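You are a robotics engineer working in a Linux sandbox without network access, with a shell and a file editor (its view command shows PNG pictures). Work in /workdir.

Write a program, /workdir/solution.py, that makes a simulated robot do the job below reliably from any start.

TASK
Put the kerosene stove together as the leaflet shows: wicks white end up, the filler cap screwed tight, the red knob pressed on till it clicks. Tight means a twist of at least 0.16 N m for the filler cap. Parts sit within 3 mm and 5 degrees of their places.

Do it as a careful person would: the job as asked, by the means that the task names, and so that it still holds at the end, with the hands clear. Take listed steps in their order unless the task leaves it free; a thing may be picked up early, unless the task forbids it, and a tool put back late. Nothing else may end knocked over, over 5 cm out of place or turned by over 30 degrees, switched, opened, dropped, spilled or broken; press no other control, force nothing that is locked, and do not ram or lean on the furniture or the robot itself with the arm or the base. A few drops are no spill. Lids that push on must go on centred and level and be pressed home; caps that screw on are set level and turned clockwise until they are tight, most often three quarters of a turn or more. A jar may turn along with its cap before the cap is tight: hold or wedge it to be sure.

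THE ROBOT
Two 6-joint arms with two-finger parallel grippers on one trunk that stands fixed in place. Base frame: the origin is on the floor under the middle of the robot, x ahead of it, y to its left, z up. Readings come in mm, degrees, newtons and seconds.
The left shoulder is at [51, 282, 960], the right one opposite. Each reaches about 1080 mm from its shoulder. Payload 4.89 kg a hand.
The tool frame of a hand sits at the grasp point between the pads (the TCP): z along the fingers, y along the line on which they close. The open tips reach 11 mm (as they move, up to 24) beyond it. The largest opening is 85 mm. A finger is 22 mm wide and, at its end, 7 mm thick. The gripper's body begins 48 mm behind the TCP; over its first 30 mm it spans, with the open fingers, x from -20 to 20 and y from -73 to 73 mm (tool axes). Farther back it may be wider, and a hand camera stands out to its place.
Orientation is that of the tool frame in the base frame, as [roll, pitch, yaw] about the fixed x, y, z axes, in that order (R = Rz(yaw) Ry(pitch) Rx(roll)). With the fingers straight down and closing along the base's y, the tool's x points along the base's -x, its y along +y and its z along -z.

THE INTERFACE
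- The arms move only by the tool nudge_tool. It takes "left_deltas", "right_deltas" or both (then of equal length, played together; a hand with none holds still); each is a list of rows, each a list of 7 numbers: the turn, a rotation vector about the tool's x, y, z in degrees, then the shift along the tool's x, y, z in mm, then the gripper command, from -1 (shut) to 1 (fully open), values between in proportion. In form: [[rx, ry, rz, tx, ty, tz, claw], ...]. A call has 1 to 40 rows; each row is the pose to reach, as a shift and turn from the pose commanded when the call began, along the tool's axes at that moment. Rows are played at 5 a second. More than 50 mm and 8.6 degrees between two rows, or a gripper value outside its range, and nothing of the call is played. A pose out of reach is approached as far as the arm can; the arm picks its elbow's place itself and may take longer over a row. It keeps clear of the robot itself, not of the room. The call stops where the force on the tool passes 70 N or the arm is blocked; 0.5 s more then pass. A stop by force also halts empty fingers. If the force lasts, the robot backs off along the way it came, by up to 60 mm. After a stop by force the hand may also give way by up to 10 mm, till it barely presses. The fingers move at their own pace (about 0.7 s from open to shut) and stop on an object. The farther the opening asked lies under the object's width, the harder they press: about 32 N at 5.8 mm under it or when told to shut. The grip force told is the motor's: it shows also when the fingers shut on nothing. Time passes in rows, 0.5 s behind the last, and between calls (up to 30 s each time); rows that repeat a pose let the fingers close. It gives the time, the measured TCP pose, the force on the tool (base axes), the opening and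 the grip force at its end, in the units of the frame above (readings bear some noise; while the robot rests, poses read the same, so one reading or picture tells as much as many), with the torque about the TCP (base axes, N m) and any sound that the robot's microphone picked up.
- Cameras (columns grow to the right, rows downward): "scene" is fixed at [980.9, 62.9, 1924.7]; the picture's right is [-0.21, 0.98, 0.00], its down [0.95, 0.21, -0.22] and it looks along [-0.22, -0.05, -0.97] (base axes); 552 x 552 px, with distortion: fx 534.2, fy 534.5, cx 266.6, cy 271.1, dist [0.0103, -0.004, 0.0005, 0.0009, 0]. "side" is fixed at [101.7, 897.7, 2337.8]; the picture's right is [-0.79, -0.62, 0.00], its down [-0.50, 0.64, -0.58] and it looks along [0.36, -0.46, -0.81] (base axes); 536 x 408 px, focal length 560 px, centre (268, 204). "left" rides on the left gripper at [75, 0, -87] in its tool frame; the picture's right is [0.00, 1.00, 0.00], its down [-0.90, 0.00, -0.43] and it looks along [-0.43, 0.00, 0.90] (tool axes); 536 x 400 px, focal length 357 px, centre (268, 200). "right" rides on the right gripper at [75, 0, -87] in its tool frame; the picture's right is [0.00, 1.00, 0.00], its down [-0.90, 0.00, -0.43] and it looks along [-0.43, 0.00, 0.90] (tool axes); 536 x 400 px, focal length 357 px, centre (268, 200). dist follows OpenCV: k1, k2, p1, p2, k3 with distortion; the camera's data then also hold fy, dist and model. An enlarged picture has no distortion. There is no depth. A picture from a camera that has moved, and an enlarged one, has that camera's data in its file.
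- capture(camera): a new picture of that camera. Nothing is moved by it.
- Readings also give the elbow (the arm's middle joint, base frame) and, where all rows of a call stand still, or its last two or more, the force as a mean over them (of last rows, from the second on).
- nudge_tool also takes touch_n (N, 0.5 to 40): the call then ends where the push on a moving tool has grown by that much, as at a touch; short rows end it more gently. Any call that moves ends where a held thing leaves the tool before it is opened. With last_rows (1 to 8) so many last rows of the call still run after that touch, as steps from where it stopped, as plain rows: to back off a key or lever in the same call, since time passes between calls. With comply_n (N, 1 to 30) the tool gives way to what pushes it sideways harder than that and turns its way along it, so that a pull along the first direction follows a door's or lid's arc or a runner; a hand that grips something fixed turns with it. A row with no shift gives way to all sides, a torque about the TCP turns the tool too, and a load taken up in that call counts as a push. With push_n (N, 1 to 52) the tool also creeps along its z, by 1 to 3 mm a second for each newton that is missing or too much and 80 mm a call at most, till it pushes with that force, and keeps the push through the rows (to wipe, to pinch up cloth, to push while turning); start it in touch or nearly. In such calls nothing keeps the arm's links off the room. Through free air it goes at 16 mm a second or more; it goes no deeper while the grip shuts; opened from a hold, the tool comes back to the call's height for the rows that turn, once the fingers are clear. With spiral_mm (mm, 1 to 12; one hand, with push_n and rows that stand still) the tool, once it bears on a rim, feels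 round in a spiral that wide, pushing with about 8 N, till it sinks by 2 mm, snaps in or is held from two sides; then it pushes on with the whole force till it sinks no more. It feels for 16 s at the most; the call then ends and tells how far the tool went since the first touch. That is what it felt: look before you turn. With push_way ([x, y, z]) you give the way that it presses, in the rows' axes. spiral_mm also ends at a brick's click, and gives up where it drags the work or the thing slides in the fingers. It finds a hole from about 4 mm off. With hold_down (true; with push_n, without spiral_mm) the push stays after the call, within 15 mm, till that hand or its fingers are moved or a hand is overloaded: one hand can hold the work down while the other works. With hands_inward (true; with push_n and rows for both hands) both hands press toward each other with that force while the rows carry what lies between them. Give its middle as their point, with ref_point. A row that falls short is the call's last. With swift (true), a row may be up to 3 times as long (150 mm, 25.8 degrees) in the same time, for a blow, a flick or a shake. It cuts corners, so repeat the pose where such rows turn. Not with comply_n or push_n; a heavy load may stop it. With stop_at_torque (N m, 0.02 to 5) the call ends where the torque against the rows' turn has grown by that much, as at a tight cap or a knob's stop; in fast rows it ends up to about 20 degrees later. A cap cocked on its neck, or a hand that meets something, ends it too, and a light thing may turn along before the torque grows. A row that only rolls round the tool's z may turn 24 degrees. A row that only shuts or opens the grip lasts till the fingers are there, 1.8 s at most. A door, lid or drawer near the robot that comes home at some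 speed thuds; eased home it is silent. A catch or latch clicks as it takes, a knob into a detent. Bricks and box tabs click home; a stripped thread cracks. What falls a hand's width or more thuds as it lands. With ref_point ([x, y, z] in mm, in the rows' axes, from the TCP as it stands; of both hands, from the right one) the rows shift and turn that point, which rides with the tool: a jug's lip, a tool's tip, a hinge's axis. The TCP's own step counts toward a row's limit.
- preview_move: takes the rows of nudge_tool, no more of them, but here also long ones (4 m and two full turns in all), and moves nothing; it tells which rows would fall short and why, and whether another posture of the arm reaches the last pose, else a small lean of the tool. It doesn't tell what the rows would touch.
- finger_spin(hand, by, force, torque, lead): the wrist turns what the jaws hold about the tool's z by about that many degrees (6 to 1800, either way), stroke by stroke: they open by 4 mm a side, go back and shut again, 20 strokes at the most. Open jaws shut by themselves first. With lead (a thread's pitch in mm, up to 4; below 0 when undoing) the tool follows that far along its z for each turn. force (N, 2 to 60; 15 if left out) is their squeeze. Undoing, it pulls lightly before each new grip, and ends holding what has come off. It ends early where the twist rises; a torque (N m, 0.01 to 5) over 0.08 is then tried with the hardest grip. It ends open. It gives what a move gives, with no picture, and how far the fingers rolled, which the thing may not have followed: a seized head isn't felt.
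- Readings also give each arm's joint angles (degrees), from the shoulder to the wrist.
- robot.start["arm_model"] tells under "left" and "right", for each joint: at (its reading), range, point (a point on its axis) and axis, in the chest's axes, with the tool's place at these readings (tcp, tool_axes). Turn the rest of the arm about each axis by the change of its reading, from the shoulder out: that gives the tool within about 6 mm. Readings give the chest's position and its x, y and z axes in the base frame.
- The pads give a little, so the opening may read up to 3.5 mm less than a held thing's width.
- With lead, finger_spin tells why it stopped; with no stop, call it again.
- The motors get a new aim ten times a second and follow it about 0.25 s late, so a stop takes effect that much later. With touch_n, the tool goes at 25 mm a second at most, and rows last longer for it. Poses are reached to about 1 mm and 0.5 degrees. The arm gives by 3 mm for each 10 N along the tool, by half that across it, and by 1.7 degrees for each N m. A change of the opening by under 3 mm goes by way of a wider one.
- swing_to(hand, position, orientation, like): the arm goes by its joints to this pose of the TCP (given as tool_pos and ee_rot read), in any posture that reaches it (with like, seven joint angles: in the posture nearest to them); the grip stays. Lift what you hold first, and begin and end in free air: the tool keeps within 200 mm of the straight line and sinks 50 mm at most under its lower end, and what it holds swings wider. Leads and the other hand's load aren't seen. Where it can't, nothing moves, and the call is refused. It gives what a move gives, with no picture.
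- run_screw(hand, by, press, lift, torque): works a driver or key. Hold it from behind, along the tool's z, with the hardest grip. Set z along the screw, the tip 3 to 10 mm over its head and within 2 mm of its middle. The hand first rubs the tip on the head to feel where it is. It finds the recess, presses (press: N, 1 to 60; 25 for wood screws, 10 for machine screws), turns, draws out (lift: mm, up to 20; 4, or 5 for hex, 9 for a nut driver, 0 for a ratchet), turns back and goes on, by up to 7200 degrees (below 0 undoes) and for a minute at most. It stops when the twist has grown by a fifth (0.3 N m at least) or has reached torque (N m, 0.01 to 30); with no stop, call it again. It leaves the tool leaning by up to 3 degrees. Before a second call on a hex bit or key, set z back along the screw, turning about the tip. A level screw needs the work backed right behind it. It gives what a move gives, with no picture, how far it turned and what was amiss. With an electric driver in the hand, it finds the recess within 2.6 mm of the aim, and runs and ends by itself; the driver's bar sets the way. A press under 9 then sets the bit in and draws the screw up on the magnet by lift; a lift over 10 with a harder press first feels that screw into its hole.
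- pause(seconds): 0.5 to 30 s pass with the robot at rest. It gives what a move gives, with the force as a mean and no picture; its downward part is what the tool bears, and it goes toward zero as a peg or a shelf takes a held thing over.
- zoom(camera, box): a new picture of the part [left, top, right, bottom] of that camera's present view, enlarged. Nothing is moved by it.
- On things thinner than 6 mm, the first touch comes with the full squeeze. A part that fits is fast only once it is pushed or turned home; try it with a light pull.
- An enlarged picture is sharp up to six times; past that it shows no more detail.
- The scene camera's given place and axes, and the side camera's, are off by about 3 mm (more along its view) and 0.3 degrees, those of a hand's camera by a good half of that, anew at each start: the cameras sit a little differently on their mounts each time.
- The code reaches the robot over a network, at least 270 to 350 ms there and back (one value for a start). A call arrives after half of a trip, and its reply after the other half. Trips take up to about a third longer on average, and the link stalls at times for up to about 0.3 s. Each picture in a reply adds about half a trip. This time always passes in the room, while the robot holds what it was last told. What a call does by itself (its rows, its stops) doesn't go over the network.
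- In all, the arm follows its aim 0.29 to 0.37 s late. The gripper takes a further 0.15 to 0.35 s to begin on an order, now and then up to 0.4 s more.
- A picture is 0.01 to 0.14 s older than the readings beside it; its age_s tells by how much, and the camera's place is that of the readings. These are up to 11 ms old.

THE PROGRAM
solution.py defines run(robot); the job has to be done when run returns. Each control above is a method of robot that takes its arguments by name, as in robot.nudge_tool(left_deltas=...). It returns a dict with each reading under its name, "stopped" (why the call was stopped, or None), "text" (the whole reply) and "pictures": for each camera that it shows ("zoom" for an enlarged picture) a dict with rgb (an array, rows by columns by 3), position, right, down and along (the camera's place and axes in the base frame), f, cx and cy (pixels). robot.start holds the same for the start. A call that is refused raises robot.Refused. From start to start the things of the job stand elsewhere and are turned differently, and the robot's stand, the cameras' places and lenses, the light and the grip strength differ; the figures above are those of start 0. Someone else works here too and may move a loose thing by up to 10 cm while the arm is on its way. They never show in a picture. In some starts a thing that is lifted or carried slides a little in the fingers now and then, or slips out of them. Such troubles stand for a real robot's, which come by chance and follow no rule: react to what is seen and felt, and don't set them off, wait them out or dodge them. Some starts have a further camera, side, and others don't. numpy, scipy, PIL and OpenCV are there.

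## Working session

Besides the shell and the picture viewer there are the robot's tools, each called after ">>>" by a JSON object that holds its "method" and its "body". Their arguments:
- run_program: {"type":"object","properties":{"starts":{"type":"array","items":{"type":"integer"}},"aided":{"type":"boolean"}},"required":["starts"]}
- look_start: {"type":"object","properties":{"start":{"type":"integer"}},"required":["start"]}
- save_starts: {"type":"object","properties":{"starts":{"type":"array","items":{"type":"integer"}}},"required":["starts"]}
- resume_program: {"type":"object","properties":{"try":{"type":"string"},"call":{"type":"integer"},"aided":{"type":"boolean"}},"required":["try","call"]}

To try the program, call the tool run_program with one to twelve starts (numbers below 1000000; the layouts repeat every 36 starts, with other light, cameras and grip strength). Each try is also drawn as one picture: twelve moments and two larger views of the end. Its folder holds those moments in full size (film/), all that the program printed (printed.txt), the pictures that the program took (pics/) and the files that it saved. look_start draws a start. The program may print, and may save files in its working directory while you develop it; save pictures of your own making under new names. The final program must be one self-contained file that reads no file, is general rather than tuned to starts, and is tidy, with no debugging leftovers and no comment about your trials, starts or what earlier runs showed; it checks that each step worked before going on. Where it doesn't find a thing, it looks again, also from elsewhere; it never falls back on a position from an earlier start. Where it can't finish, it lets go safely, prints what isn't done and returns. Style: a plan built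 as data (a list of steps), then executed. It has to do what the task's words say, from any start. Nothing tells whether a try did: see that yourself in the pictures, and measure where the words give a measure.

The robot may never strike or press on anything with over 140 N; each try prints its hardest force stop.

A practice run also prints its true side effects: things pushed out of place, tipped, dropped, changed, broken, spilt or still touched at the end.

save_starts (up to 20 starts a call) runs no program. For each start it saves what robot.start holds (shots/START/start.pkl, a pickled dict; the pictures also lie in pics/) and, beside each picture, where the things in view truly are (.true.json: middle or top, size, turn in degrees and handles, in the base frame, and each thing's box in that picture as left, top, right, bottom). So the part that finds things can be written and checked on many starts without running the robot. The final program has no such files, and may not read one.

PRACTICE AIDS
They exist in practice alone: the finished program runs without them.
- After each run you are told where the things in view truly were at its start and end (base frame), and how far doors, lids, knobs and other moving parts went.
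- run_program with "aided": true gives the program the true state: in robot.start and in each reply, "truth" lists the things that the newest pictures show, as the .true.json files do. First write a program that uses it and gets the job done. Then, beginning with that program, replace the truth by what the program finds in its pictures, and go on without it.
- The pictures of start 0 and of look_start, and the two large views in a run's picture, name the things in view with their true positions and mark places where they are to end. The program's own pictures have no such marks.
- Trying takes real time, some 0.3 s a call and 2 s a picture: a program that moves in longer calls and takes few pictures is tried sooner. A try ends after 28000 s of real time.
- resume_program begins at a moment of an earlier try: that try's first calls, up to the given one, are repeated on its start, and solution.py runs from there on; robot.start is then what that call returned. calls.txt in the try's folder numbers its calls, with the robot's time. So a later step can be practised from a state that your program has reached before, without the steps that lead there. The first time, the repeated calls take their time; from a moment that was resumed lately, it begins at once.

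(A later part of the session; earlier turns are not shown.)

```bash
cd /workdir && cp -r src old/src_v8 && cat src/p5_job*
```

```text
# -------------------------------------------------------------------------------------- the job

@dataclass(frozen=True, eq=False)
class Seat:
    """Where a part belongs on the tank."""
    kind: Kind
    place: np.ndarray           # of its foot, in the tank's frame
    entry: float                # how much higher its foot meets the seat's edge
    fasten: Callable            # brings it home from there, and tells whether it got there


class Job(Bench):
    TRIES = 12

    def attempt(self, step):
        """Does a step; after each trouble it looks at the table anew and goes on from there."""
        for notes in (self.doubted, *(arm.balked for arm in self.arms)):
            notes.clear()
        for tries in range(self.TRIES):
            try:
                if tries:
                    self.empty_hands()
                    self.survey()
                    self.bring_tank()
                step.action(self, *step.arguments)
                return True
            except (Trouble, Missing, self.robot.Refused) as trouble:
                print(f'{step.title}: {trouble}')
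                if isinstance(trouble, Missing):
                    break
        return False

    def empty_hands(self):
        """Puts what is held back where it came from, or else on a free place."""
        for arm in self.arms:
            thing = arm.load
            if thing is self.tank:
                self.set_down(arm)
            elif thing:
                try:
                    self.put(arm, *thing.source)
                    if thing.astray:
                        arm.balked.append(arm.pose)
                except Trouble:
                    if arm.load:
                        self.lay_down(arm)

    def give_up(self):
        for action in (self.empty_hands, self.clear_hands):
            try:
                action()
            except (Trouble, self.robot.Refused) as trouble:
                print(f'letting go: {trouble}')

    # -- taking things up and putting them down

    def plan_grasp(self, thing, goal, grip, lift, arms=None):
        """The arm, tool pose and tilt that suit a thing's place and its goal, if it has one; or None."""
        kind, holds, best = thing.kind, end_holds if grip.endwise else side_holds, (np.inf, None)
        clutter, at_goal = Clutter(self.placed()), Clutter(self.placed(but=thing))
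        for arm in arms or self.arms:
            for tilt, hold in holds(thing, grip):
                cost, frames = 0.3 * abs(tilt) + 0.02 * flat(thing.pose.p - arm.base), equals(kind, thing.pose)
                if cost > best[0]:
                    break
                if kind in RODS and lies(thing.pose):
                    # Both fingers have to be equally high, or one meets the table first.
                    frames = frames[::len(frames) // 2]
                if kind is TANK:
                    carry = goal @ thing.pose.inverse()
                    frames = [frame for frame in frames
                              if clutter.best_tool(arm, [carry @ frame], hold, grip.release, thing, lift)[1]]
                elif goal:
                    above = max(thing.pose.p[2] + lift - goal.p[2], 0)
                    cost += at_goal.best_tool(arm, equals(kind, goal), hold, grip.release, thing, above)[0]
                more, tool = clutter.best_tool(arm, frames, hold, grip.approach, thing, min(lift, 130))
                if cost + more < best[0]:
                    best = cost + more, (arm, tool, tilt)
        return best[1] if best[0] < 130 else None

    def could_grasp(self, thing, pose, goal, grip, level):
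        """Whether a thing could be gripped and lifted to that level if it were in that pose."""
        now, (thing.on, thing.place) = (thing.on, thing.place), (None, pose)
        plan = self.plan_grasp(thing, goal, grip, level - pose.p[2])
        thing.on, thing.place = now
        return plan is not None

    def spare_grips(self, thing, pose):
        """The grips by which a part in that pose could be lifted."""
        grips = [replace(thing.kind.grip, tilts=ALL_TILTS), *SPARE_GRIPS.get(thing.kind, []) * lies(pose)]
        return [grip for grip in grips if self.could_grasp(thing, pose, None, grip, pose.p[2] + self.hop(thing))]

    @staticmethod
    def hop(thing):
        """How high a part has to be lifted on its way to another place on the table."""
        return 10 if thing.stands else 60

    def grasp(self, thing, goal, grip, lift):
        """Looks at a thing from above and from close by, then grips it. Gives the arm that holds it."""
        kind = thing.kind
        if thing.astray:
            self.confirm(thing, self.close_views(thing, thing.points()))
        plan = self.plan_grasp(thing, goal, grip, lift)
        if plan is None:
            raise Trouble(f'there is no way to grip the {kind.name}')
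        (arm, tool, tilt), axis = plan, thing.pose.R[:, 2]
        if not arm.calibrated:
            self.calibrate(arm)
        hover = (max(kind.height - grip.tips, 0) + 22) * way_off(kind, thing.pose, tool)
        self.travel(arm, tool.shifted(hover), gap=grip.approach)
        for _ in range(2):
            low = arm.aim.p[2] < tool.p[2] + hover[2] + 10
            view = self.look(arm)
            for each in filter(None, (thing.on, thing)) if low else [thing.on or thing]:
                if self.match(each, [view]).extent(each.pose) > 20 or (low and each is thing):
                    self.confirm(each, [view])
            if thing.pose.R[:, 2] @ axis < 0:
                raise Trouble(f'the {kind.name} is upside down')
            self.check_neighbours(thing, view)
            tool = (self.plan_grasp(thing, goal, replace(grip, tilts=(tilt,)), lift, [arm]) or plan)[1]
            if abs(heading_of(tool) - heading_of(arm.aim)) > 12 or flat(tool.p + hover - arm.aim.p) > 15:
                self.travel(arm, tool.shifted(hover))
            self.descend(arm, tool.shifted(hover))
            if low:
                break
        stopped = arm.move(tool.shifted(hover - 12 * unit(hover)), tool, step=5, touch_n=4)
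        if stopped and np.linalg.norm(arm.pose.p - tool.p) > 4:
            arm.balked.append(tool)
            arm.go(tool.shifted(hover), step=12)
            raise Trouble(f'the fingers met something above the {kind.name}')
        if kind in RODS and lies(thing.pose) and (stopped or arm.rise(-6, step=1, rest=0, touch_n=2)):
            arm.rise(arm.force[2] / 3 + tip_reach(grip.width) - tip_reach(grip.approach))
        if kind in TUBES and thing.pose.R[:, 2] @ tool.R[:, 2] > 0:
            thing.note(kind.reversed(thing.pose), None)
        seen = arm.pose.inverse() @ thing.pose
        arm.move(gap=0, rest=2)
        if not -2 < arm.opening - grip.width < 3 + 0.05 * abs(tilt):
            arm.move(gap=grip.approach, rest=2)
            arm.go(tool.shifted(hover), step=12)
            raise Trouble(f'the fingers did not close on the {kind.name}')
        pinch = (tool.inverse() @ thing.pose).p[1]
        arm.take(thing, Pose(np.array([seen.p[0], pinch, seen.p[2]]), seen.R), grip)
        return arm

    def draw_out(self, arm):
        """Lifts what was just gripped clear of the hole that it may stand in."""
        if arm.rise(32, step=6, rest=0, touch_n=12):
            thing = arm.load
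            arm.rise(arm.force[2] * 0.4)
            self.let_go(arm, *thing.source)
            raise Trouble(f'the {thing.kind.name} is stuck')

    def tool_for(self, arm, pose, lift):
        """The best tool pose that has the held part in that pose."""
        thing = arm.load
        tool = Clutter(self.placed()).best_tool(arm, equals(thing.kind, pose), thing.place.inverse(),
                                                arm.grip.release, thing, lift)[1]
        if tool is None:
            raise Trouble(f'the place for the {thing.kind.name} is out of reach')
        return tool

    def height_over(self, arm, pose):
        return arm.load.pose.p[2] - pose.p[2]

    def lower(self, arm, pose, force=3.0):
        """Down until the held part bears on something. Tells how high over that pose it is then."""
        if not arm.rise(-self.height_over(arm, pose) - 9, step=1.5, rest=0, touch_n=force):
            raise Trouble(f'the {arm.load.kind.name} meets nothing to stand on')
        return self.height_over(arm, pose)

    def enter(self, arm, pose, rest=2.5):
        """Lowers the held part into or onto its fit, feeling round for it if it stands on the rim."""
        if any(self.lower(arm, pose, 4) < rest for _ in range(2)):
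            return True
        arm.move(rest=3, push_n=8, spiral_mm=4, push_way=[float(v) for v in arm.aim.R.T @ -UP])
        return self.lower(arm, pose, 4) < 9

    def let_go(self, arm, on, place):
        """Opens the fingers and draws them off the thing, which is now at that place."""
        thing = arm.release()
        thing.on, thing.place, kind = on, place, thing.kind
        arm.move(gap=arm.grip.release, rest=2)
        arm.go(arm.aim.shifted((kind.height - arm.grip.tips + 25) * way_off(kind, thing.pose, arm.aim)), step=12)

    def set_down(self, arm):
        """Sets the held thing on the table under it, just as it hangs in the hand."""
        thing = arm.load
        arm.rise(TABLE - thing.points()[:, 2].min() - 12, step=3, rest=0, touch_n=3)
        self.let_go(arm, None, on_table(thing.pose) if thing.pose.lean < 10 else thing.pose)

    def lay_down(self, arm):
        """Leaves the held thing on a free place within easy reach, to be looked for there."""
        thing = arm.load
        foot = np.array([*thing.middle[:2], thing.points()[:, 2].min() - 25])
        places, rooms = self.free_places(thing, thing.pose)
        if not len(places):
            raise Trouble(f'there is no free place for the {thing.kind.name}')
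        spares = [arm.spare(arm.aim.shifted(place - foot)) for place in places]
        merits = 3 * np.minimum(spares, 50) + np.minimum(rooms, 50) - 0.2 * flat(places - foot)
        tool = arm.aim.shifted(places[merits.argmax()] - foot)
        self.travel(arm, tool)
        self.descend(arm, tool)
        self.set_down(arm)
        thing.lost = True

    def put(self, arm, on, place):
        """Carries the held part to a place and leaves it there."""
        thing, pose = arm.load, on.pose @ place if on else place
        tool = self.tool_for(arm, pose, 10).shifted(28 * UP)
        goal = tool @ thing.place
        self.travel(arm, tool)
        if thing.kind.size > 20:
            self.measure(thing, [self.look(arm, thing.points())], needed=0.7)
        self.descend(arm, goal @ thing.place.inverse())
        if on and thing.kind in RODS:
            self.enter(arm, pose)
        else:
            self.lower(arm, pose)
        self.let_go(arm, on, place)

    def free_places(self, thing, pose):
        """The places for a thing that is turned as in that pose, and the room that it has at each.

        If it stands, these are places to which it can be slid.
        """
        kind, start = thing.kind, np.array([*thing.middle[:2], TABLE])
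        places = start + lattice(x=(200, 8), y=(200, 8))[:, :3] * (1 if thing.stands else 2.5)
        spots = places + (pose(line(ORIGIN, 2 * kind.middle, 5)) - pose(kind.middle))[:, None]
        low, high = np.add([[self.edge + 8, -480], [self.edge + WORK_DEPTH, 480]], [[kind.radius], [-kind.radius]])
        low, high = np.minimum(low, start[:2] - 1), np.maximum(high, start[:2] + 1)
        free = np.all((spots[..., :2] > low) & (spots[..., :2] < high), (0, 2))
        ways = start + np.linspace(0, 1, 12)[:, None, None] * (places - start)
        rooms = [spots[..., 0].min(0) - self.edge - kind.radius]
        for other in (other for other in self.placed(but=thing) if other.on is None):
            rooms.append(other.room(spots).min(0) - kind.radius)
            if thing.stands:
                now = other.room(start) - kind.radius - 1
                free &= (rooms[-1] > min(32, now)) & (other.room(ways) - kind.radius > min(12, now)).all(0)
        room = np.min(rooms, 0)
        if not thing.stands:
            free &= room > np.clip(room[free].max(initial=0) - 5, 4, 20)
        return places[free], room[free]

    def better_places(self, thing, pose):
        """A few free places for a part that are roomy and easy to reach, the best first."""
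        (places, room), base = self.free_places(thing, pose), self.nearest_arm(thing.pose.p).base
        cost = np.maximum(flat(places - base), 880) + 0.3 * flat(places - thing.pose.p) - np.minimum(room, 70)
        places = places[np.argsort(cost)]
        return places[apart(places, 30)[:6]]

    def better_poses(self, thing):
        """Poses on free places in which a part may be easier to grip, the best first."""
        kind = thing.kind
        postures = [standing(ORIGIN, thing.pose.yaw)] if kind not in RODS or thing.stands else []
        if not thing.stands and not kind.symmetry:
            postures += [kind.lying(ORIGIN, heading) for heading in (150, -150, 180, 120, -120, 90, -90)]
        return [posture.shifted(place) for posture in postures for place in self.better_places(thing, posture)]

    def shift(self, thing, goals):
        """Takes a part to the first of these poses that it can be taken to. Tells whether there was one."""
        grips = self.spare_grips(thing, thing.pose)
        for goal in goals if grips else ():
            for grip in grips:
                if self.plan_grasp(thing, goal, grip, self.hop(thing)):
                    arm = self.grasp(thing, goal, grip, self.hop(thing))
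                    arm.go(arm.aim.shifted(10 * UP), step=6, rest=0)
                    self.put(arm, None, goal)
                    return True
        return False

    def make_room(self, thing):
        """Moves a part that stands in the way of every grip on this one. Tells whether there was such a part."""
        def frees(pose):
            now, other.place = other.place, pose
            grips = self.spare_grips(thing, thing.pose)
            other.place = now
            return grips

        near = [other for other in self.placed(but=thing)
                if other.stands and other.kind.grip and other is not self.tank and other.room(thing.middle) < 150]
        for other in () if self.spare_grips(thing, thing.pose) else near:
            if frees(Pose(ORIGIN)) and self.shift(other, filter(frees, self.better_poses(other))):
                return True
        return False

    def rearrange(self, thing, suits):
        """Takes a part that is too far, too crowded or lies too awkwardly for its grip to a pose that suits."""
        kind, goals = thing.kind, self.better_poses(thing)
        if self.shift(thing, chain(filter(suits, goals), goals)) or self.make_room(thing):
            return
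        if kind in (OUTER, SHIELD) and thing.stands:
            self.haul(thing)
        elif kind in RODS and lies(thing.pose):
            self.drag(thing)
        else:
            raise Trouble(f'there is no way to grip the {kind.name}')

    def strokes_needed(self, thing, stroke):
        """How many such strokes it takes to get a rod to where it can be gripped."""
        for count in range(1, 7):
            later = Thing(thing.kind, thing.pose.shifted(count * stroke))
            room = min(other.room(later.points()).min() for other in self.placed(but=thing) if other.on is None)
            if room < -8 or later.middle[0] < self.edge + 25:
                break
            if self.spare_grips(thing, later.pose):
                return count
        return np.inf

    def drag(self, thing):
        """Draws a rod that lies too near something a little way along its length, under the shut finger tips."""
        kind, arm, clutter, options = thing.kind, self.nearest_arm(thing.middle), Clutter(self.placed()), []
        for way in (polar(length, bearing(thing.pose.R[:, 2])) for length in (30, -30)):
            spot, strokes = thing.middle + kind.size / 3 * unit(way), self.strokes_needed(thing, way)
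            frames = [standing(spot + kind.radius * UP, heading) for heading in range(0, 360, 10)]
            for tilt, offset in ((0, 0), (0, 5), (0, -5), (8, -5), (-8, 5), (14, -5), (-14, 5)):
                hold = Pose(ORIGIN, tool_axes(0, tilt)) @ Pose(-np.array([offset, 0, tip_reach(0)]))
                cost, tool = clutter.best_tool(arm, frames, hold, 0, thing, 40)
                if tool and strokes < np.inf and cost + clutter.crowding(arm, tool.shifted(way), 0, thing) < 200:
                    options.append((cost + abs(tilt) + 200 * strokes, tool, way))
        if not options:
            raise Trouble(f'there is no way to get at the {kind.name}')
        _, tool, way = min(options, key=lambda option: option[0])
        self.travel(arm, tool @ Pose(-30 * UP), gap=1)
        self.descend(arm, tool @ Pose(-30 * UP))
        arm.move(tool @ Pose(4 * UP), step=2, touch_n=2)
        arm.move(arm.aim.shifted(way), step=4, push_n=3)
        arm.go(arm.aim @ Pose(-40 * UP), step=10)
        thing.place = thing.place.shifted(way)
        self.confirm(thing, self.close_views(thing, thing.points()))

    def haul(self, thing):
        """Fetches a far tube by its near wall. The hand leans across it, so it swings up as the fingers shut."""
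        def out_of_reach(goal):
            return Clutter(self.placed()).best_tool(arm, equals(kind, goal), pinch, gap, thing, 10)[0] > 130

        kind, arm, gap = thing.kind, self.nearest_arm(thing.pose.p), 56
        clutter, options = Clutter(self.placed()), []
        for _, pinch in side_holds(thing, replace(kind.grip, tilts=(0,))):
            rim, side = np.array([0, pinch.p[1], kind.height]), np.sign(pinch.p[1])
            for lean, turn in product((25, 35, 45, 52), range(-40, 41, 10)):
                frame = standing(thing.pose.p, bearing(thing.pose.p - arm.base) + 90 * side + turn)
                tool = frame @ moved(pinch, np.array([0, 0, 0, -side * lean, 0, 0]), rim)
                if arm.spare(tool.shifted(40 * UP)) > 3:
                    options.append((lean + clutter.crowding(arm, tool, gap, thing), tool, pinch))
        cost, tool, pinch = min(options, key=lambda option: option[0], default=(np.inf, None, None))
        if cost > 130:
            raise Trouble(f'the {kind.name} is out of reach')
        self.travel(arm, tool.shifted(40 * UP), gap=gap)
        planned = thing.pose.p
        self.confirm(thing, [self.look(arm)])
        self.descend(arm, tool.shifted(thing.pose.p - planned))
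        arm.move(gap=0, rest=2)
        arm.take(thing, pinch.inverse(), kind.grip)
        goals = map(standing, self.better_places(thing, Pose(ORIGIN)))
        thing.source = None, min(goals, key=out_of_reach, default=thing.source[1])
        self.put(arm, *thing.source)

    def bring_tank(self):
        """Moves and turns the tank, if need be, so that both hands reach it well."""
        def strain(places):
            return sum(np.maximum(flat(places - arm.base) - 865, 0) ** 2 for arm in self.arms) ** 0.5

        def neck_reach(pose):
            return min(flat(pose(NECK) - arm.base) for arm in self.arms)

        if not any(arm.calibrated for arm in self.arms):
            self.calibrate(self.nearest_arm(self.tank.pose.p))
        for slides in range(0 if WICK in self.fitted() else 10):
            pose, (places, _) = self.tank.pose, self.free_places(self.tank, self.tank.pose)
            distances = flat(places - pose.p)
            cost = strain(places) + 0.1 * distances
            place = places[cost.argmin()]
            if strain(pose.p) - strain(place) < 20 or strain(pose.p) < 35:
                place = pose.p
            turn = next((turn for turn in sorted(range(-170, 180, 10), key=abs) if CAP in self.fitted()
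                         or neck_reach(standing(place, pose.yaw + turn)) < 880 + 2 * slides), 0)
            if turn == 0 and place is pose.p:
                return
            if turn and flat(place - pose.p) < 30:
                # The fingers can turn it only while it slides.
                place = places[(cost + 10 * np.maximum(50 - distances, 0)).argmin()]
            goals = [standing(place, pose.yaw + np.clip(turn, -most, most)) for most in (40, 20, 0)]
            self.slide_tank(next((goal for goal in goals if self.plan_grasp(self.tank, goal, TANK.grip, 10)),
                                 goals[-1]))

    def slide_tank(self, goal):
        """Slides the tank to another place, taking some of its weight off the table. It may lag in its turn."""
        arm = self.grasp(self.tank, goal, TANK.grip, 10)
        end, turn = goal @ self.tank.pose.inverse() @ arm.aim, wrap(goal.yaw - self.tank.pose.yaw)
        arm.go(arm.aim.shifted(5.5 * UP), step=3)
        arm.go(end.shifted(5.5 * UP), step=8, rest=2)
        arm.go(end, step=3)
        self.let_go(arm, None, goal)
        view = self.look(arm)
        lags = np.arange(min(-turn, 0) - 8, max(-turn, 0) + 9, 8)
        self.tank.place = self.match(self.tank, [view]).fit_standing(goal, 12, lags)
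        self.confirm(self.tank, [view])

    # -- fitting a part

    def hover_heights(self, seat):
        """The heights over its seat at which a held part is lined up."""
        if seat.kind in (OUTER, SHIELD):
            inside = self.seat_pose(seat)(np.vstack([circle(r, 0) for r in (1, 25, seat.kind.radius - 5)]))
            return [Clutter(self.placed()).headroom(inside, 2), seat.entry + 9]
        return [seat.entry + 12]

    def pick(self, seat):
        """Takes up a part for this seat. Gives the arm that holds it."""
        kind, goal = seat.kind, self.seat_pose(seat)
        free = [thing for thing in self.things if thing.kind is kind and thing.seat in (None, seat)]
        # One that fell on the tank is in the way; any other is easier to grip when the rest are gone.
        stock = [thing for thing in free if self.tank.room(thing.middle) < 0] or free
        stock.sort(key=lambda thing: (thing.on is None, thing.pose.p[0] + 0.3 * abs(thing.pose.p[1])))
        level = goal.p[2] + max(self.hover_heights(seat)[0], 50)
        for _ in range(6):
            for thing in stock:
                if self.plan_grasp(thing, goal, kind.grip, level - thing.pose.p[2]):
                    arm = self.grasp(thing, goal, kind.grip, level - thing.pose.p[2])
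                    for each in free:
                        each.seat = seat if each is thing else None
                    self.draw_out(arm)
                    return arm
            self.rearrange(stock[0], lambda pose: self.could_grasp(stock[0], pose, goal, kind.grip, level))
        raise Trouble(f'there is no way to grip the {kind.name}')

    def both_views(self, arm, thing):
        """Pictures of a part and its seat from the working hand and from the side, agreeing on the tank."""
        seat = thing.seat
        points = np.vstack([thing.points(), self.seat_pose(seat)(circle(32, seat.entry))])
        own, side = (self.match(self.tank, [self.look(each, points)]) for each in (arm, self.other(arm)))
        tank = own.refine(self.tank.pose, (1, 1, 0, 0, 0, 0.2), self.tank.pose.p, (1.5, 0.8))
        if own.support(tank) > 0.5:
            self.tank.place = tank
        elif own.extent(tank) > 60:
            self.confirm(self.tank, own.views + side.views)
        seen = side.refine(self.tank.pose, (1, 1, 0.5, 0, 0, 0), self.tank.pose.p, (1.5, 0.8))
        if side.support(seen) > 0.5:
            side.views[0].told = side.views[0].told.shifted(self.tank.pose.p - seen.p)
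        return own.views + side.views

    def tool_over(self, arm, height):
        """The tool pose near the present one that has the held part upright and that high over its seat."""
        thing = arm.load
        frames, hold = equals(thing.kind, self.seat_pose(thing.seat)), thing.place.inverse()
        if thing.kind.symmetry:
            tool = min((frame @ hold for frame in frames), key=lambda tool: -np.trace(tool.R.T @ arm.pose.R))
        else:
            tool = standing(frames[0].p, thing.pose.yaw) @ hold
        return tool.shifted(height * UP)

    def align(self, arm, height):
        """Brings the held part, as the cameras see it, straight over its seat."""
        thing, seat = arm.load, arm.load.seat

        def askew():
            part, goal = thing.pose, self.seat_pose(seat)
            twist = abs(wrap(4 * (part.yaw - goal.yaw))) / 2 if seat.kind.symmetry else 0
            return max(flat(part.p - goal.p), 0.6 * part.lean, twist)

        for _ in range(4):
            self.confirm(thing, self.both_views(arm, thing))
            error = askew()
            for _ in range(3):
                if askew() > (0.55 if height < seat.entry + 20 else 1.5):
                    arm.correct(self.tool_over(arm, height))
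            if error < 3:
                return
        raise Trouble(f'the {thing.kind.name} does not stay still in the hand')

    def rest_on(self, arm, pose):
        return any(self.lower(arm, pose, force) < 2 for force in (3, 2))

    def click_on(self, arm, pose):
        """Presses the knob down its spindle until it snaps. If no snap is heard, a light pull tells."""
        self.lower(arm, pose)
        for _ in range(12):
            if arm.hears('snap', 'click'):
                return True
            if arm.force[2] > 15:
                break
            arm.rise(-2.5, step=2.5, rest=1)
        for _ in range(24):
            if self.height_over(arm, pose) > 1.5:
                break
            if arm.force[2] < -3.5:
                return True
            arm.rise(1.0, step=1.0, rest=2)
        return False

    def screw_on(self, arm, pose):
        """Sets the cap on its neck and turns it until it is tight. A cap that binds early is undone."""
        if not self.enter(arm, pose, 9):
            return False
        turned, tight = 0.0, False
        while not tight and turned < 2800:
            rolled, tight = arm.spin(720, torque=0.25)
            turned += rolled if tight else 720
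        if tight and turned >= 270:
            return True
        if tight:
            arm.spin(-turned - 120)
        arm.move(gap=0, rest=2)
        return False

    def mount(self, arm):
        """Carries the held part to its seat, brings it home there and lets it go."""
        seat = arm.load.seat
        heights = self.hover_heights(seat)
        self.travel(arm, self.tool_for(arm, self.seat_pose(seat), heights[0]).shifted(heights[0] * UP))
        self.watch(self.other(arm))
        for height in heights:
            self.descend(arm, self.tool_over(arm, height))
            self.align(arm, height)
        for _ in range(4):
            if seat.fasten(self, arm, self.seat_pose(seat)):
                self.let_go(arm, self.tank, standing(seat.place))
                return
            arm.rise(heights[-1] - self.height_over(arm, self.seat_pose(seat)), step=4)
            self.align(arm, heights[-1])
        raise Trouble(f'the {seat.kind.name} does not go onto its seat')

    def sits(self, arm, thing):
        """Whether a part is seen to sit in its place."""
        if not self.measure(thing, self.both_views(arm, thing)):
            return False
        off = np.linalg.norm(thing.place(thing.kind.middle) - thing.kind.middle - thing.seat.place)
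        return off < 3 and np.radians(thing.pose.lean) * thing.kind.size < 2.5

    def fit(self, seat):
        """Takes a part, sets it on its seat, and checks that it sits there."""
        for thing in self.things:
            if thing.seat is seat and flat(thing.pose.p - self.seat_pose(seat).p) < 5 and thing.pose.lean < 10:
                arm = self.nearest_arm(thing.pose.p)
                thing.note(thing.pose, self.tank)
                self.travel(arm, arm.viewpoint(thing.pose.p, 170 + seat.kind.height, 0, 10), gap=85)
                self.watch(self.other(arm))
                if self.sits(arm, thing):
                    return
        arm = self.pick(seat)
        thing = arm.load
        self.mount(arm)
        if not self.sits(arm, thing):
            raise Trouble(f'the {seat.kind.name} does not sit right')


@dataclass(frozen=True)
class Step:
    title: str
    action: Callable
    arguments: tuple = ()


def fitting(title, *seat):
    return Step(title, Job.fit, (Seat(*seat),))


PLAN = [
    Step('find the parts', Job.survey),
    Step('bring the tank within reach', Job.bring_tank),
    Step('calibrate the hand cameras', Job.calibrate_cameras),
    fitting('press the red knob on', KNOB, SPINDLE + 81.2 * UP, 12.3, Job.click_on),
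    fitting('screw the filler cap on', CAP, NECK + 79.0 * UP, 10.3, Job.screw_on),
    Step('bring the tank within reach', Job.bring_tank),
    *(fitting(f'put wick {k + 1} in', WICK, hole + 85 * UP, 15.3, Job.enter) for k, hole in enumerate(WICK_HOLES)),
    fitting('set the inner chimney on', INNER, 100.3 * UP, 7.7, Job.rest_on),
    fitting('set the flame spreader on', SPREADER, 167.3 * UP, 8.0, Job.rest_on),
    fitting('set the outer chimney on', OUTER, 85.0 * UP, 15.3, Job.rest_on),
    fitting('set the heat shield on', SHIELD, 75.3 * UP, 10.0, Job.rest_on),
    *(fitting(f'put post {k + 1} in', POST, socket + 75.3 * UP, 30.0, Job.enter) for k, socket in enumerate(SOCKETS)),
    fitting('lay the pan support on', RING, 211.0 * UP, 10.0, Job.rest_on),
    Step('take the hands away', Job.clear_hands),
]


def run(robot):
    job = Job(robot)
    for index, step in enumerate(PLAN):
        if not job.attempt(step):
            job.give_up()
            print('Not done: ' + '; '.join(rest.title for rest in PLAN[index:]))
            return
    print('The stove is put together.')
```

```bash
cd /workdir && cat runs/048_start252/printed.txt | head -20; head -60 runs/048_start252/log.txt | cut -c1-200; cat dev/lt.sh
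```

```text
bring the tank within reach: the tank is not where it was expected #15
put wick 2 in: the wick slipped out of the fingers #63
found wick on None [ 676 -186  778] lean 0 to -20  #93
set the inner chimney on: the inner chimney slipped out of the fingers #146
put post 4 in: the post slipped out of the fingers #211
found post on post block [675 433 817] lean 0 to -11  #219
The stove is put together. #232
END 872s real #232
== find the parts (0s real, call 0)
   1l t3 n11 [ 401.8  329.9 1040. ] F[0.6 0.3 0.3] g85.1/0  
   2r t6 n8 [ 400.1 -328.6 1041.5] F[ 0.   0.4 -0.1] g85.1/0  
   survey tank [[839, 48]]
   see tank [2] 0.49/529 [838.2 47.4 740.0 lean 0.0 yaw 39.5]
   see tank [2] 0.93/529 [838.3 47.5 740.0 lean 0.0 yaw 86.7]
   see tank [2] 0.96/529 [838.3 47.5 740.0 lean 0.0 yaw 176.7]
   see tank [2] 0.92/529 [838.3 47.5 740.0 lean 0.0 yaw -93.3]
   see tank [2] 0.92/529 [838.3 47.5 740.0 lean 0.0 yaw -3.3]
   see tank [2] 0.96/529 [838.2 47.5 740.0 lean 0.0 yaw 176.7]
   survey heat shield [[945, -177], [947, -183]]
   see heat shield [3] 0.95/132 [944.7 -179.8 740.0 lean 0.0 yaw 0.0]
   survey pan support [[870, 348]]
   see pan support [4] 0.94/218 [870.2 347.6 740.0 lean 0.0 yaw -0.2]
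   survey wick block [[673, -231], [666, 343]]
   see wick block [5] 0.88/64 [672.6 -232.4 740.0 lean 0.0 yaw 87.3]
   survey post block [[668, 364], [667, 325]]
   see post block [6] 1.00/59 [668.5 366.9 740.0 lean 0.0 yaw 87.3]
   survey red knob [[699, -426]]
   see red knob [7] 1.00/49 [700.0 -426.1 740.0 lean 0.0 yaw 0.0]
   survey filler cap [[676, 52]]
   see filler cap [8] 0.88/52 [673.8 51.5 740.0 lean 0.0 yaw 0.0]
   survey flame spreader [[782, -255]]
   see flame spreader [9] 0.90/97 [781.7 -256.7 740.0 lean 0.0 yaw 0.0]
   survey outer chimney [[951, -348], [957, -344]]
   see outer chimney [10] 0.89/132 [951.8 -348.0 740.0 lean 0.0 yaw 0.0]
   survey inner chimney [[786, -352], [1059, 178], [967, -619], [1206, 521], [1067, 330]]
   see inner chimney [11] 0.80/112 [785.7 -352.6 740.0 lean 0.0 yaw 0.0]
== bring the tank within reach (38s real, call 13)
   14l t21 n17 [ 790.1   72.5 1023.7] F[ 0.7 -0.1  0.8] g85.1/0  
   see tank [12] 0.91/543 [839.6 43.2 740.0 lean 0.0 yaw 176.6]
   see tank [12] 0.62/543 [841.3 42.4 736.0 lean 0.0 yaw 176.6]
   see tank [12] 0.31/541 [838.7 43.9 744.0 lean 0.0 yaw 176.6]
   see tank [12] 0.34/545 [843.8 41.4 732.0 lean 0.0 yaw 176.6]
   see tank [12] 0.32/539 [834.4 46.2 748.0 lean 0.0 yaw 177.0]
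   see tank [12] 0.94/543 [839.5 43.0 739.3 lean 0.2 yaw 176.6]
   16l t28 n9 [832.8  64.5 947.4] F[ 0.3 -0.2  0.1] g85.1/0  
   see tank [13] 0.87/484 [839.0 44.9 740.0 lean 0.0 yaw 176.6]
   see tank [13] 0.42/485 [839.7 43.1 736.0 lean 0.0 yaw 176.7]
   see tank [13] 0.39/482 [837.7 48.5 744.0 lean 0.0 yaw 176.4]
   see tank [13] 0.32/490 [840.2 40.0 732.0 lean 0.0 yaw 177.2]
   see tank [13] 0.26/478 [836.7 49.6 748.0 lean 0.0 yaw 176.5]
   see tank [13] 0.91/484 [838.9 44.8 739.4 lean 0.1 yaw 176.6]
   18l t33 n9 [796.2  66.7 916.7] F[ 0.4 -0.4  0.1] g85.1/0  
   see tank [14] 0.09/457 [831.8 36.1 740.0 lean 0.0 yaw 177.5]
   see tank [14] 0.09/450 [844.9 51.8 736.0 lean 0.0 yaw 173.0]
   see tank [14] 0.08/452 [854.7 37.5 744.0 lean 0.0 yaw 177.1]
   see tank [14] 0.11/472 [831.2 36.0 732.0 lean 0.0 yaw 177.5]
   see tank [14] 0.12/447 [851.2 41.5 748.0 lean 0.0 yaw 175.6]
   see tank [14] 0.09/457 [832.3 36.5 739.8 lean 0.5 yaw 177.5]
bring the tank within reach: the tank is not where it was expected
   20l t37 n4 [ 796.6   68.  1020.9] F[ 0.   0.2 -0.2] g85.1/0  
   21l t41 n18 [ 399.3  328.1 1037.9] F[0.3 0.3 0.2] g85.1/0  
   see heat shield [16] 0.93/132 [944.7 -179.7 740.0 lean 0.0 yaw 0.0]
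   see pan support [17] 0.96/218 [870.1 347.6 740.0 lean 0.0 yaw -0.2]
   see wick block [18] 0.94/64 [672.6 -232.4 740.0 lean 0.0 yaw 87.3]
   see post block [19] 1.00/59 [668.5 366.9 740.0 lean 0.0 yaw 87.3]
   see red knob [20] 1.00/49 [699.9 -426.1 740.0 lean 0.0 yaw 0.0]
   see filler cap [21] 0.90/52 [674.1 51.4 740.0 lean 0.0 yaw 0.0]
   see flame spreader [22] 0.90/97 [781.7 -256.7 740.0 lean 0.0 yaw 0.0]
#!/bin/bash
# lt.sh RUN_START from to   (e.g. 18_2)
r=${1%_*}; s=${1#*_}
sed -n "/$2/,/$3/p" /workdir/runs/$(printf %03d $r)_start$s/log.txt | sed -E "s/\{'touch_n': ([0-9.]+)\}/T\1/; s/ +/ /g; s/\[ /[/g" | uniq | cut -c1-${4:-220}
```

```bash
cd /workdir && cat src/p4_bench.py
```

```text
# ------------------------------------------------------------------------- knowing what is where

class Bench:
    """The arms and the things on the table: getting about among them, and seeing where they are."""
    LOOSE = (TANK, SHIELD, RING, WICK_BLOCK, POST_BLOCK, KNOB, CAP, SPREADER, OUTER, INNER)
    STORES = {WICK_BLOCK: (WICK, WICK_STORE), POST_BLOCK: (POST, POST_STORE)}

    def __init__(self, robot):
        self.robot = robot
        self.arms = [Arm(robot, 'left'), Arm(robot, 'right')]
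        self.whole_scene = View(robot.start['pictures']['scene'])
        self.edge, self.scene_error, self.doubted = None, np.zeros(3), set()
        self.things = [Thing(kind) for kind in self.LOOSE]
        self.tank = self.things[0]
        for block in self.things[:]:
            kind, places = self.STORES.get(block.kind, (None, []))
            self.things += [Thing(kind, standing(place), block) for place in places]

    def other(self, arm):
        return self.arms[arm is self.arms[0]]

    def nearest_arm(self, point):
        return min(self.arms, key=lambda arm: flat(point - arm.base))

    def placed(self, but=None):
        """The things whose place is known and that are not in a hand."""
        return [thing for thing in self.things if thing.known
                and not any(each.held or each is but for each in filter(None, (thing, thing.on)))]

    def fitted(self):
        return {thing.kind for thing in self.things if thing.on is self.tank}

    def seat_pose(self, seat):
        return self.tank.pose @ standing(seat.place)

    # -- getting about

    def travel(self, arm, goal, gap=None):
        """Goes up and across until it is over the goal, high over all that stands near the way."""
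        other, start, gap = self.other(arm), arm.aim, gap or arm.gap
        count = 2 + int(max(strides(start, goal, 30), abs(heading_of(goal) - heading_of(start)) / 7))
        way = [start, *(arm.drawn_in(between(start, goal, share)) for share in np.linspace(0, 1, count)[1:])]
        hand = line(ORIGIN, -240 * UP, 3)
        room = cdist(np.vstack([pose(hand) for pose in way[count // 2:]])[:, :2], other.pose(hand)[:, :2]).min()
        if not other.load and (room < 175 or arm.side * (goal.p[1] - other.pose.p[1]) < 100):
            self.park(other)
        points = np.vstack(hand_points(round(arm.opening if arm.load else max(gap, arm.gap))))
        if arm.load:
            points = np.vstack([points, arm.load.place(arm.load.kind.points())])
        clutter = Clutter(self.placed())
        level = max(pose.p[2] + clutter.headroom(pose(points), 120) for pose in way)
        if any(thing.lost for thing in self.things):
            level = max(level, TABLE + 280)
        # A stretched arm gets higher if its way bends towards the shoulder.
        bend = np.outer(np.sin(np.linspace(0, np.pi, count)), unit((arm.base - goal.p) * [1, 1, 0]))
        for by in (0, 30, 80, 160, 240):
            path = [arm.raised(pose.shifted(by * inward), level) for pose, inward in zip(way, bend)]
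            lack = max((clutter.headroom(pose(points), 6) for pose in path[2:-2]), default=0)
            if lack < 1:
                break
        if lack > 11:
            raise Trouble(f'the {arm.name} hand does not reach high enough')
        if path[0].p[2] > start.p[2] + 2:
            arm.go(path[0], step=30, rest=0)
        arm.go(*path[1:], gap=gap, step=32 if arm.load else 48)

    def descend(self, arm, goal):
        """Comes down slowly, ready to stop at a touch."""
        if np.linalg.norm(goal.p - arm.aim.p) > 1:
            arm.go(goal, step=5, touch_n=4)

    def park(self, arm):
        if flat(arm.aim.p - arm.parking().p) > 20:
            self.travel(arm, arm.parking())

    def clear_hands(self):
        for arm in self.arms:
            self.park(arm)

    def watch(self, arm):
        """Takes the idle hand to where its camera sees the stove from the side, clear of the other."""
        other = self.other(arm)
        busy = np.vstack([other.pose(np.vstack(hand_points(round(other.opening)))), other.wrist_points(other.pose)])
        busy = np.vstack([busy + z * UP for z in (0, -60, -120)])
        for distance in range(450, 800, 50):
            axes = tool_axes(-60 * arm.side, 33)
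            goal = Pose(self.tank.pose.p + 150 * UP - axes @ CAMERA_MOUNT([0, 0, distance]), axes)
            if cdist(busy, goal(hand_points(85)[0])).min() > 50:
                break
        if np.linalg.norm(arm.aim.p - goal.p) > 25:
            self.travel(arm, goal, gap=85)
        self.confirm(self.tank, [self.look(arm, self.tank.points())])

    # -- taking pictures

    def look(self, arm, points=None):
        view = arm.look(points)
        view.hide(self.other(arm).bodies())
        return view

    def look_down(self, points, offset=0, tilt=-15):
        """A picture of these points, taken from high up by the nearer hand."""
        middle = points.mean(0)
        arm = self.nearest_arm(middle)
        self.travel(arm, arm.viewpoint(middle, 380, offset, tilt), gap=85)
        return self.look(arm, points)

    def look_from_afar(self, points=None):
        """A picture from the fixed camera, enlarged to these points if any are given."""
        self.clear_hands()
        box = None if points is None else zoom_box(self.whole_scene.project(points), self.whole_scene.size, 6)
        view = View(photograph(self.robot, 'scene', box))
        view.told = view.told.shifted(-self.scene_error)
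        return view

    # -- measuring

    def match(self, thing, views):
        others = [other for other in self.things
                  if other.known and other is not thing and flat(other.pose.p - thing.pose.p) < 400]
        return Match(thing.kind, views, others)

    def measure(self, thing, views, needed=0.45):
        """Notes where exactly a thing is. Tells whether it was seen."""
        match, pose = self.match(thing, views), thing.pose
        if thing.held:
            pose = match.fit_free(pose, thing.on.pose([0, 0, 15]))
        elif thing.on is self.tank:
            pose = match.fit_free(pose, pose.p)
        elif thing.on:
            pose = match.fit_stored(pose)
        elif thing.stands:
            pose = match.best(*(match.fit_standing(on_table(pose), reach) for reach in (1.5, 12)))
            if thing is self.tank and not views[0].arm and INNER not in self.fitted():
                pose = match.fit_turn(pose)
            if views[0].arm and match.hollow_foot(thing.kind.reversed(pose)) > 0.15:
                pose = thing.kind.reversed(pose)
        elif len(views) == 1:
            pose = match.fit_across(pose)
        else:
            return self.make_out(thing, pose, views)
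        seen = match.support(pose) > needed
        if seen:
            thing.note(pose, thing.on)
        return seen

    def make_out(self, thing, pose, views):
        """Notes how a thing lies, near that pose and either way round. Tells whether it was seen."""
        def sunk(fit):
            return fit(kind.points())[:, 2].min() < TABLE - 4

        kind = thing.kind
        match = Match(kind, views, [other for other in self.placed(but=thing) if flat(other.pose.p - pose.p) < 400])
        starts = [pose, match.fit_lying(pose)] if kind in RODS and pose.lean > 55 else [pose]
        fits = [match.right_way_round(start) for start in starts]
        while len(fits) < 5 and max(map(match.support, fits)) < 0.75:
            fits.append(match.right_way_round(match.roam(fits[:1] + fits[-1:])))
        pose = max(fits, key=lambda fit: match.likelihood(fit) - sunk(fit))
        covered = match.extent(pose) < 0.55 * Match(kind, views).extent(pose)
        faint = match.support(pose) < (0.5 if kind in CHIMNEYS else 0.6)
        if sunk(pose) or covered or faint or match.surface(pose) < 0.3:
            return False
        thing.on, thing.place, thing.lost = None, pose, False
        return True

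    def confirm(self, thing, views):
        if not self.measure(thing, views):
            thing.lost = not thing.held
            raise Trouble(f'the {thing.kind.name} is not where it was expected')

    def check_neighbours(self, target, view):
        """Makes sure that nothing near the target has been moved, as far as the picture shows."""
        for thing in self.placed(but=target.on or target):
            if thing.stands and thing not in self.doubted and thing.room(target.pose.p) < 220:
                match = self.match(thing, [view])
                if match.extent(thing.pose) > 30 and match.support(match.fit_standing(thing.pose, 9)) < 0.35:
                    self.doubted.add(thing)
                    raise Trouble(f'the {thing.kind.name} seems to have been moved')

    def calibrate(self, arm):
        """Finds how the hand's camera sits on its mount, from several views of the tank."""
        first, matches, poses = not any(each.calibrated for each in self.arms), [], []
        self.park(self.other(arm))
        for height, *stand in ((100, 300, 0, 0), (100, 215, -50, 0), (100, 195, 0, 25), (100, 215, 50, 0),
                               (150, 450, -60 * arm.side - bearing(self.tank.pose.p - arm.base), 33)):
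            self.travel(arm, arm.viewpoint(self.tank.pose.p + height * UP, *stand), gap=85)
            match = self.match(self.tank, [self.look(arm, self.tank.pose(circle(124, 100)))])
            guess, reach = (on_table(poses[0]), 12) if poses else (self.tank.pose, 27)
            # Until the camera is calibrated, the table may seem higher or lower than it is.
            pose = match.best(*(match.fit_standing(guess.shifted(z * UP), reach) for z in (0, -4, 4, -8, 8)))
            poses.append(match.refine(pose, (3, 3, 3, 0.5, 0.5, 2), pose.p + 100 * UP))
            matches.append(match)
            if match.support(poses[-1]) < 0.5:
                self.tank.lost = True
                raise Trouble('the tank is not where it was expected')
        start, amounts = on_table(poses[0]), np.zeros(9)

        def apply(x):
            arm.mount_error = Pose(3 * x[:3], rotation(0.3 * x[3:6]))
            return moved(start, np.array([*(10 * x[6:8]), 0, 0, 0, 2 * x[8]]), start.p)

        for reach in (1.0, 0.8, 0.6):
            sightings = [seen for match, pose in zip(matches, poses) for seen in match.sightings(pose, reach)]
            amounts = least_squares(lambda x: np.append(Match.misses(apply(x), sightings), 0.7 * x),
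                                    amounts, loss='soft_l1' if reach == 1 else 'cauchy', f_scale=0.4).x
            poses = [apply(amounts)] * len(matches)
        if min(match.support(poses[0]) for match in matches) < 0.6:
            arm.mount_error = Pose(ORIGIN)
            raise Trouble('the views of the tank do not agree')
        arm.calibrated = True
        if first:
            self.scene_error = self.tank.pose.p - poses[0].p
            for thing in self.placed():
                if thing.on is None:
                    thing.place = thing.place.shifted(-self.scene_error)
        self.tank.place = poses[0]

    def calibrate_cameras(self):
        for arm in self.arms:
            if not arm.calibrated:
                self.calibrate(arm)

    # -- finding

    def is_at(self, thing, on, place, look):
        """Tells whether the views that look gives show a thing at that place, and notes it if so."""
        before = thing.on, thing.place
        thing.on, thing.place, thing.lost = on, place, False
        if not self.measure(thing, look(thing.points()), needed=0.4 if thing is self.tank else 0.55):
            thing.on, thing.place, thing.lost = *before, True
        return not thing.lost

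    def survey(self):
        """Checks in the fixed camera all that should stand on the table, and seeks what is missing."""
        def look(points):
            return [self.look_from_afar(np.vstack([points - 15, points + 15]))]

        survey = Survey(self.look_from_afar())
        self.edge = survey.edge
        loose = [thing for thing in self.things if thing.kind in self.LOOSE and (thing.lost or thing.stands)]
        for thing in loose:
            before = Thing(thing.kind, thing.place)
            seen = not thing.lost and self.is_at(thing, None, thing.place, look)
            if seen and flat(thing.points() - before.points()).max() < 4:
                # So small a shift is within what this camera may be off by.
                thing.place = before.place
        for thing in loose:
            others = [other for other in self.placed() if other.on is None]
            for pose in survey.guesses(thing.kind, others) if thing.lost else ():
                if self.is_at(thing, None, self.as_before(thing, pose), look):
                    break
        for thing in self.things:
            if thing.lost:
                self.seek(thing)
            for arm in self.arms:
                arm.side_room = max(arm.side_room, arm.side * thing.middle[1] + WALL_GAP)

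    def as_before(self, thing, pose):
        """A pose found from afar, turned as the thing was before where its looks do not tell."""
        if thing.place is None:
            return pose
        if thing is self.tank:
            return standing(pose.p, thing.place.yaw)
        if thing.kind.symmetry == 180 and abs(wrap(pose.yaw - thing.place.yaw)) > 90:
            return pose @ standing(ORIGIN, 180)
        return pose

    def close_views(self, thing, points):
        """Pictures of these points of a thing from the sides on which the other things cover them least."""
        def covered(stand):
            eye = self.nearest_arm(middle).viewpoint(middle, 380, *stand)(CAMERA_MOUNT.p)
            return round(np.any([other.covers(eye, points, 0) for other in self.placed(but=thing)], 0).mean(), 1)

        middle, count = points.mean(0), 3 if all(arm.calibrated for arm in self.arms) else 1
        stands = sorted([(0, -15), (-45, 10), (45, 10), (-75, -10), (75, -10), (-80, 20), (80, 20)], key=covered)
        return [self.look_down(np.vstack([points - 25, points + 25]), *stand) for stand in stands[:count]]

    def seek(self, thing):
        """Finds a lost thing: where it came from, on its seat, or else however and wherever it lies."""
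        kind, near = thing.kind, thing.pose.p if thing.place else np.array([self.edge + 250, 0, TABLE])
        places = [thing.source] if thing.source else []
        if thing.place and (thing.on or thing.stands):
            places.append((thing.on, thing.place))
        if thing.seat and flat(self.seat_pose(thing.seat).p - near) < 60:
            places.append((self.tank, standing(thing.seat.place)))
        for on, place in places:
            pose = on.pose @ place if on else place
            views = self.close_views(thing, pose(kind.points()))
            if self.is_at(thing, on, place, lambda points: views):
                return
            if self.make_out(thing, Match(kind, views, self.placed()).roam(kind.wedged(pose)), views):
                return
        tiles = [np.array([x, y, TABLE])
                 for x in np.arange(self.edge + 55, 1200, TILE) for y in np.arange(-600, 601, TILE)]
        tiles.sort(key=lambda tile: flat(tile - near))
        rounds = [(self.look_from_afar, tiles[:9]), (self.look_down, tiles[:9]), (self.look_from_afar, tiles[9:25]),
                  (self.look_from_afar, tiles[25:]), (self.look_down, tiles[9:25])]
        for look, some in rounds:
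            leads = sorted((self.lead(thing, look, tile) for tile in some), key=lambda lead: -lead[0])
            distinct = apart([pose(kind.middle) for score, pose, _ in leads if score > 0.5], 0.6 * kind.size)
            if any(self.follow(thing, *leads[index][1:]) for index in distinct[:4]):
                return
        raise Missing(f'the {kind.name} is not found')

    def lead(self, thing, look, tile):
        """What looks most like a thing in this tile of the table: its score, its pose and the eye."""
        def score(pose):
            return match.merit(pose, 1.2) + max(Match(kind, [view], others).surface(pose), 0)

        kind, reach, others = thing.kind, TILE / 2 + thing.kind.size, self.placed()
        view = look(tile + np.vstack([circle(1.3 * reach, z) for z in (0, 90)]))
        match, eye, step = Match(kind, [view]), view.camera.p, np.clip(np.degrees(3 / kind.size), 3, 15)
        alike, fits = [other for other in others if abs(other.kind.radius - kind.radius) < 2.5], []
        for place in (tile, tile + 75 * UP):
            motions = lattice(x=(TILE / 2 + 4, 2), y=(TILE / 2 + 4, 2))
            for other in alike:
                motions = motions[~other.covers(eye, eye + 1.5 * (place + motions[:, :3] - eye), 3)]
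            poses = [standing(place, yaw) for yaw in np.arange(0, kind.symmetry or 1, step)]
            if not kind.symmetry:
                poses += [kind.lying(place, heading) for heading in np.arange(0, 360, step)]
            if kind is WICK:
                poses += [kind.lying(place, heading, 30) for heading in np.arange(0, 360, 2 * step)]
            fits += [match.search([pose], motions, place, 1.2) for pose in poses]
        near = lattice(x=(2, 1), y=(2, 1), rz=(step / 2, step / 4))
        fits = [match.search([pose], near, pose(kind.middle), 1.2) for pose in sorted(fits, key=score)[-12:]]
        pose = max(fits, key=score)
        return score(pose), pose, eye

    def follow(self, thing, pose, eye):
        """Tells whether a lead, which may be off along the ray from its eye, is the thing itself."""
        kind, middle = thing.kind, pose(thing.kind.middle)
        ray = (middle - eye) / (middle - eye)[2]
        poses = [pose.shifted(z * ray) for z in np.arange(0, 130, 15.0) + TABLE - pose(kind.points())[:, 2].min()]
        views = self.close_views(thing, np.vstack([each(kind.points()) for each in (poses[0], poses[-1])]))
        pitches = (0, -20, 20, -40, 40, -60, 60) if lies(pose) else (0,)
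        poses = [kind.turned(each, rotation(pitch * pose.R[:, 1])) for each in poses for pitch in pitches]
        return self.make_out(thing, Match(kind, views).roam(poses), views)
```

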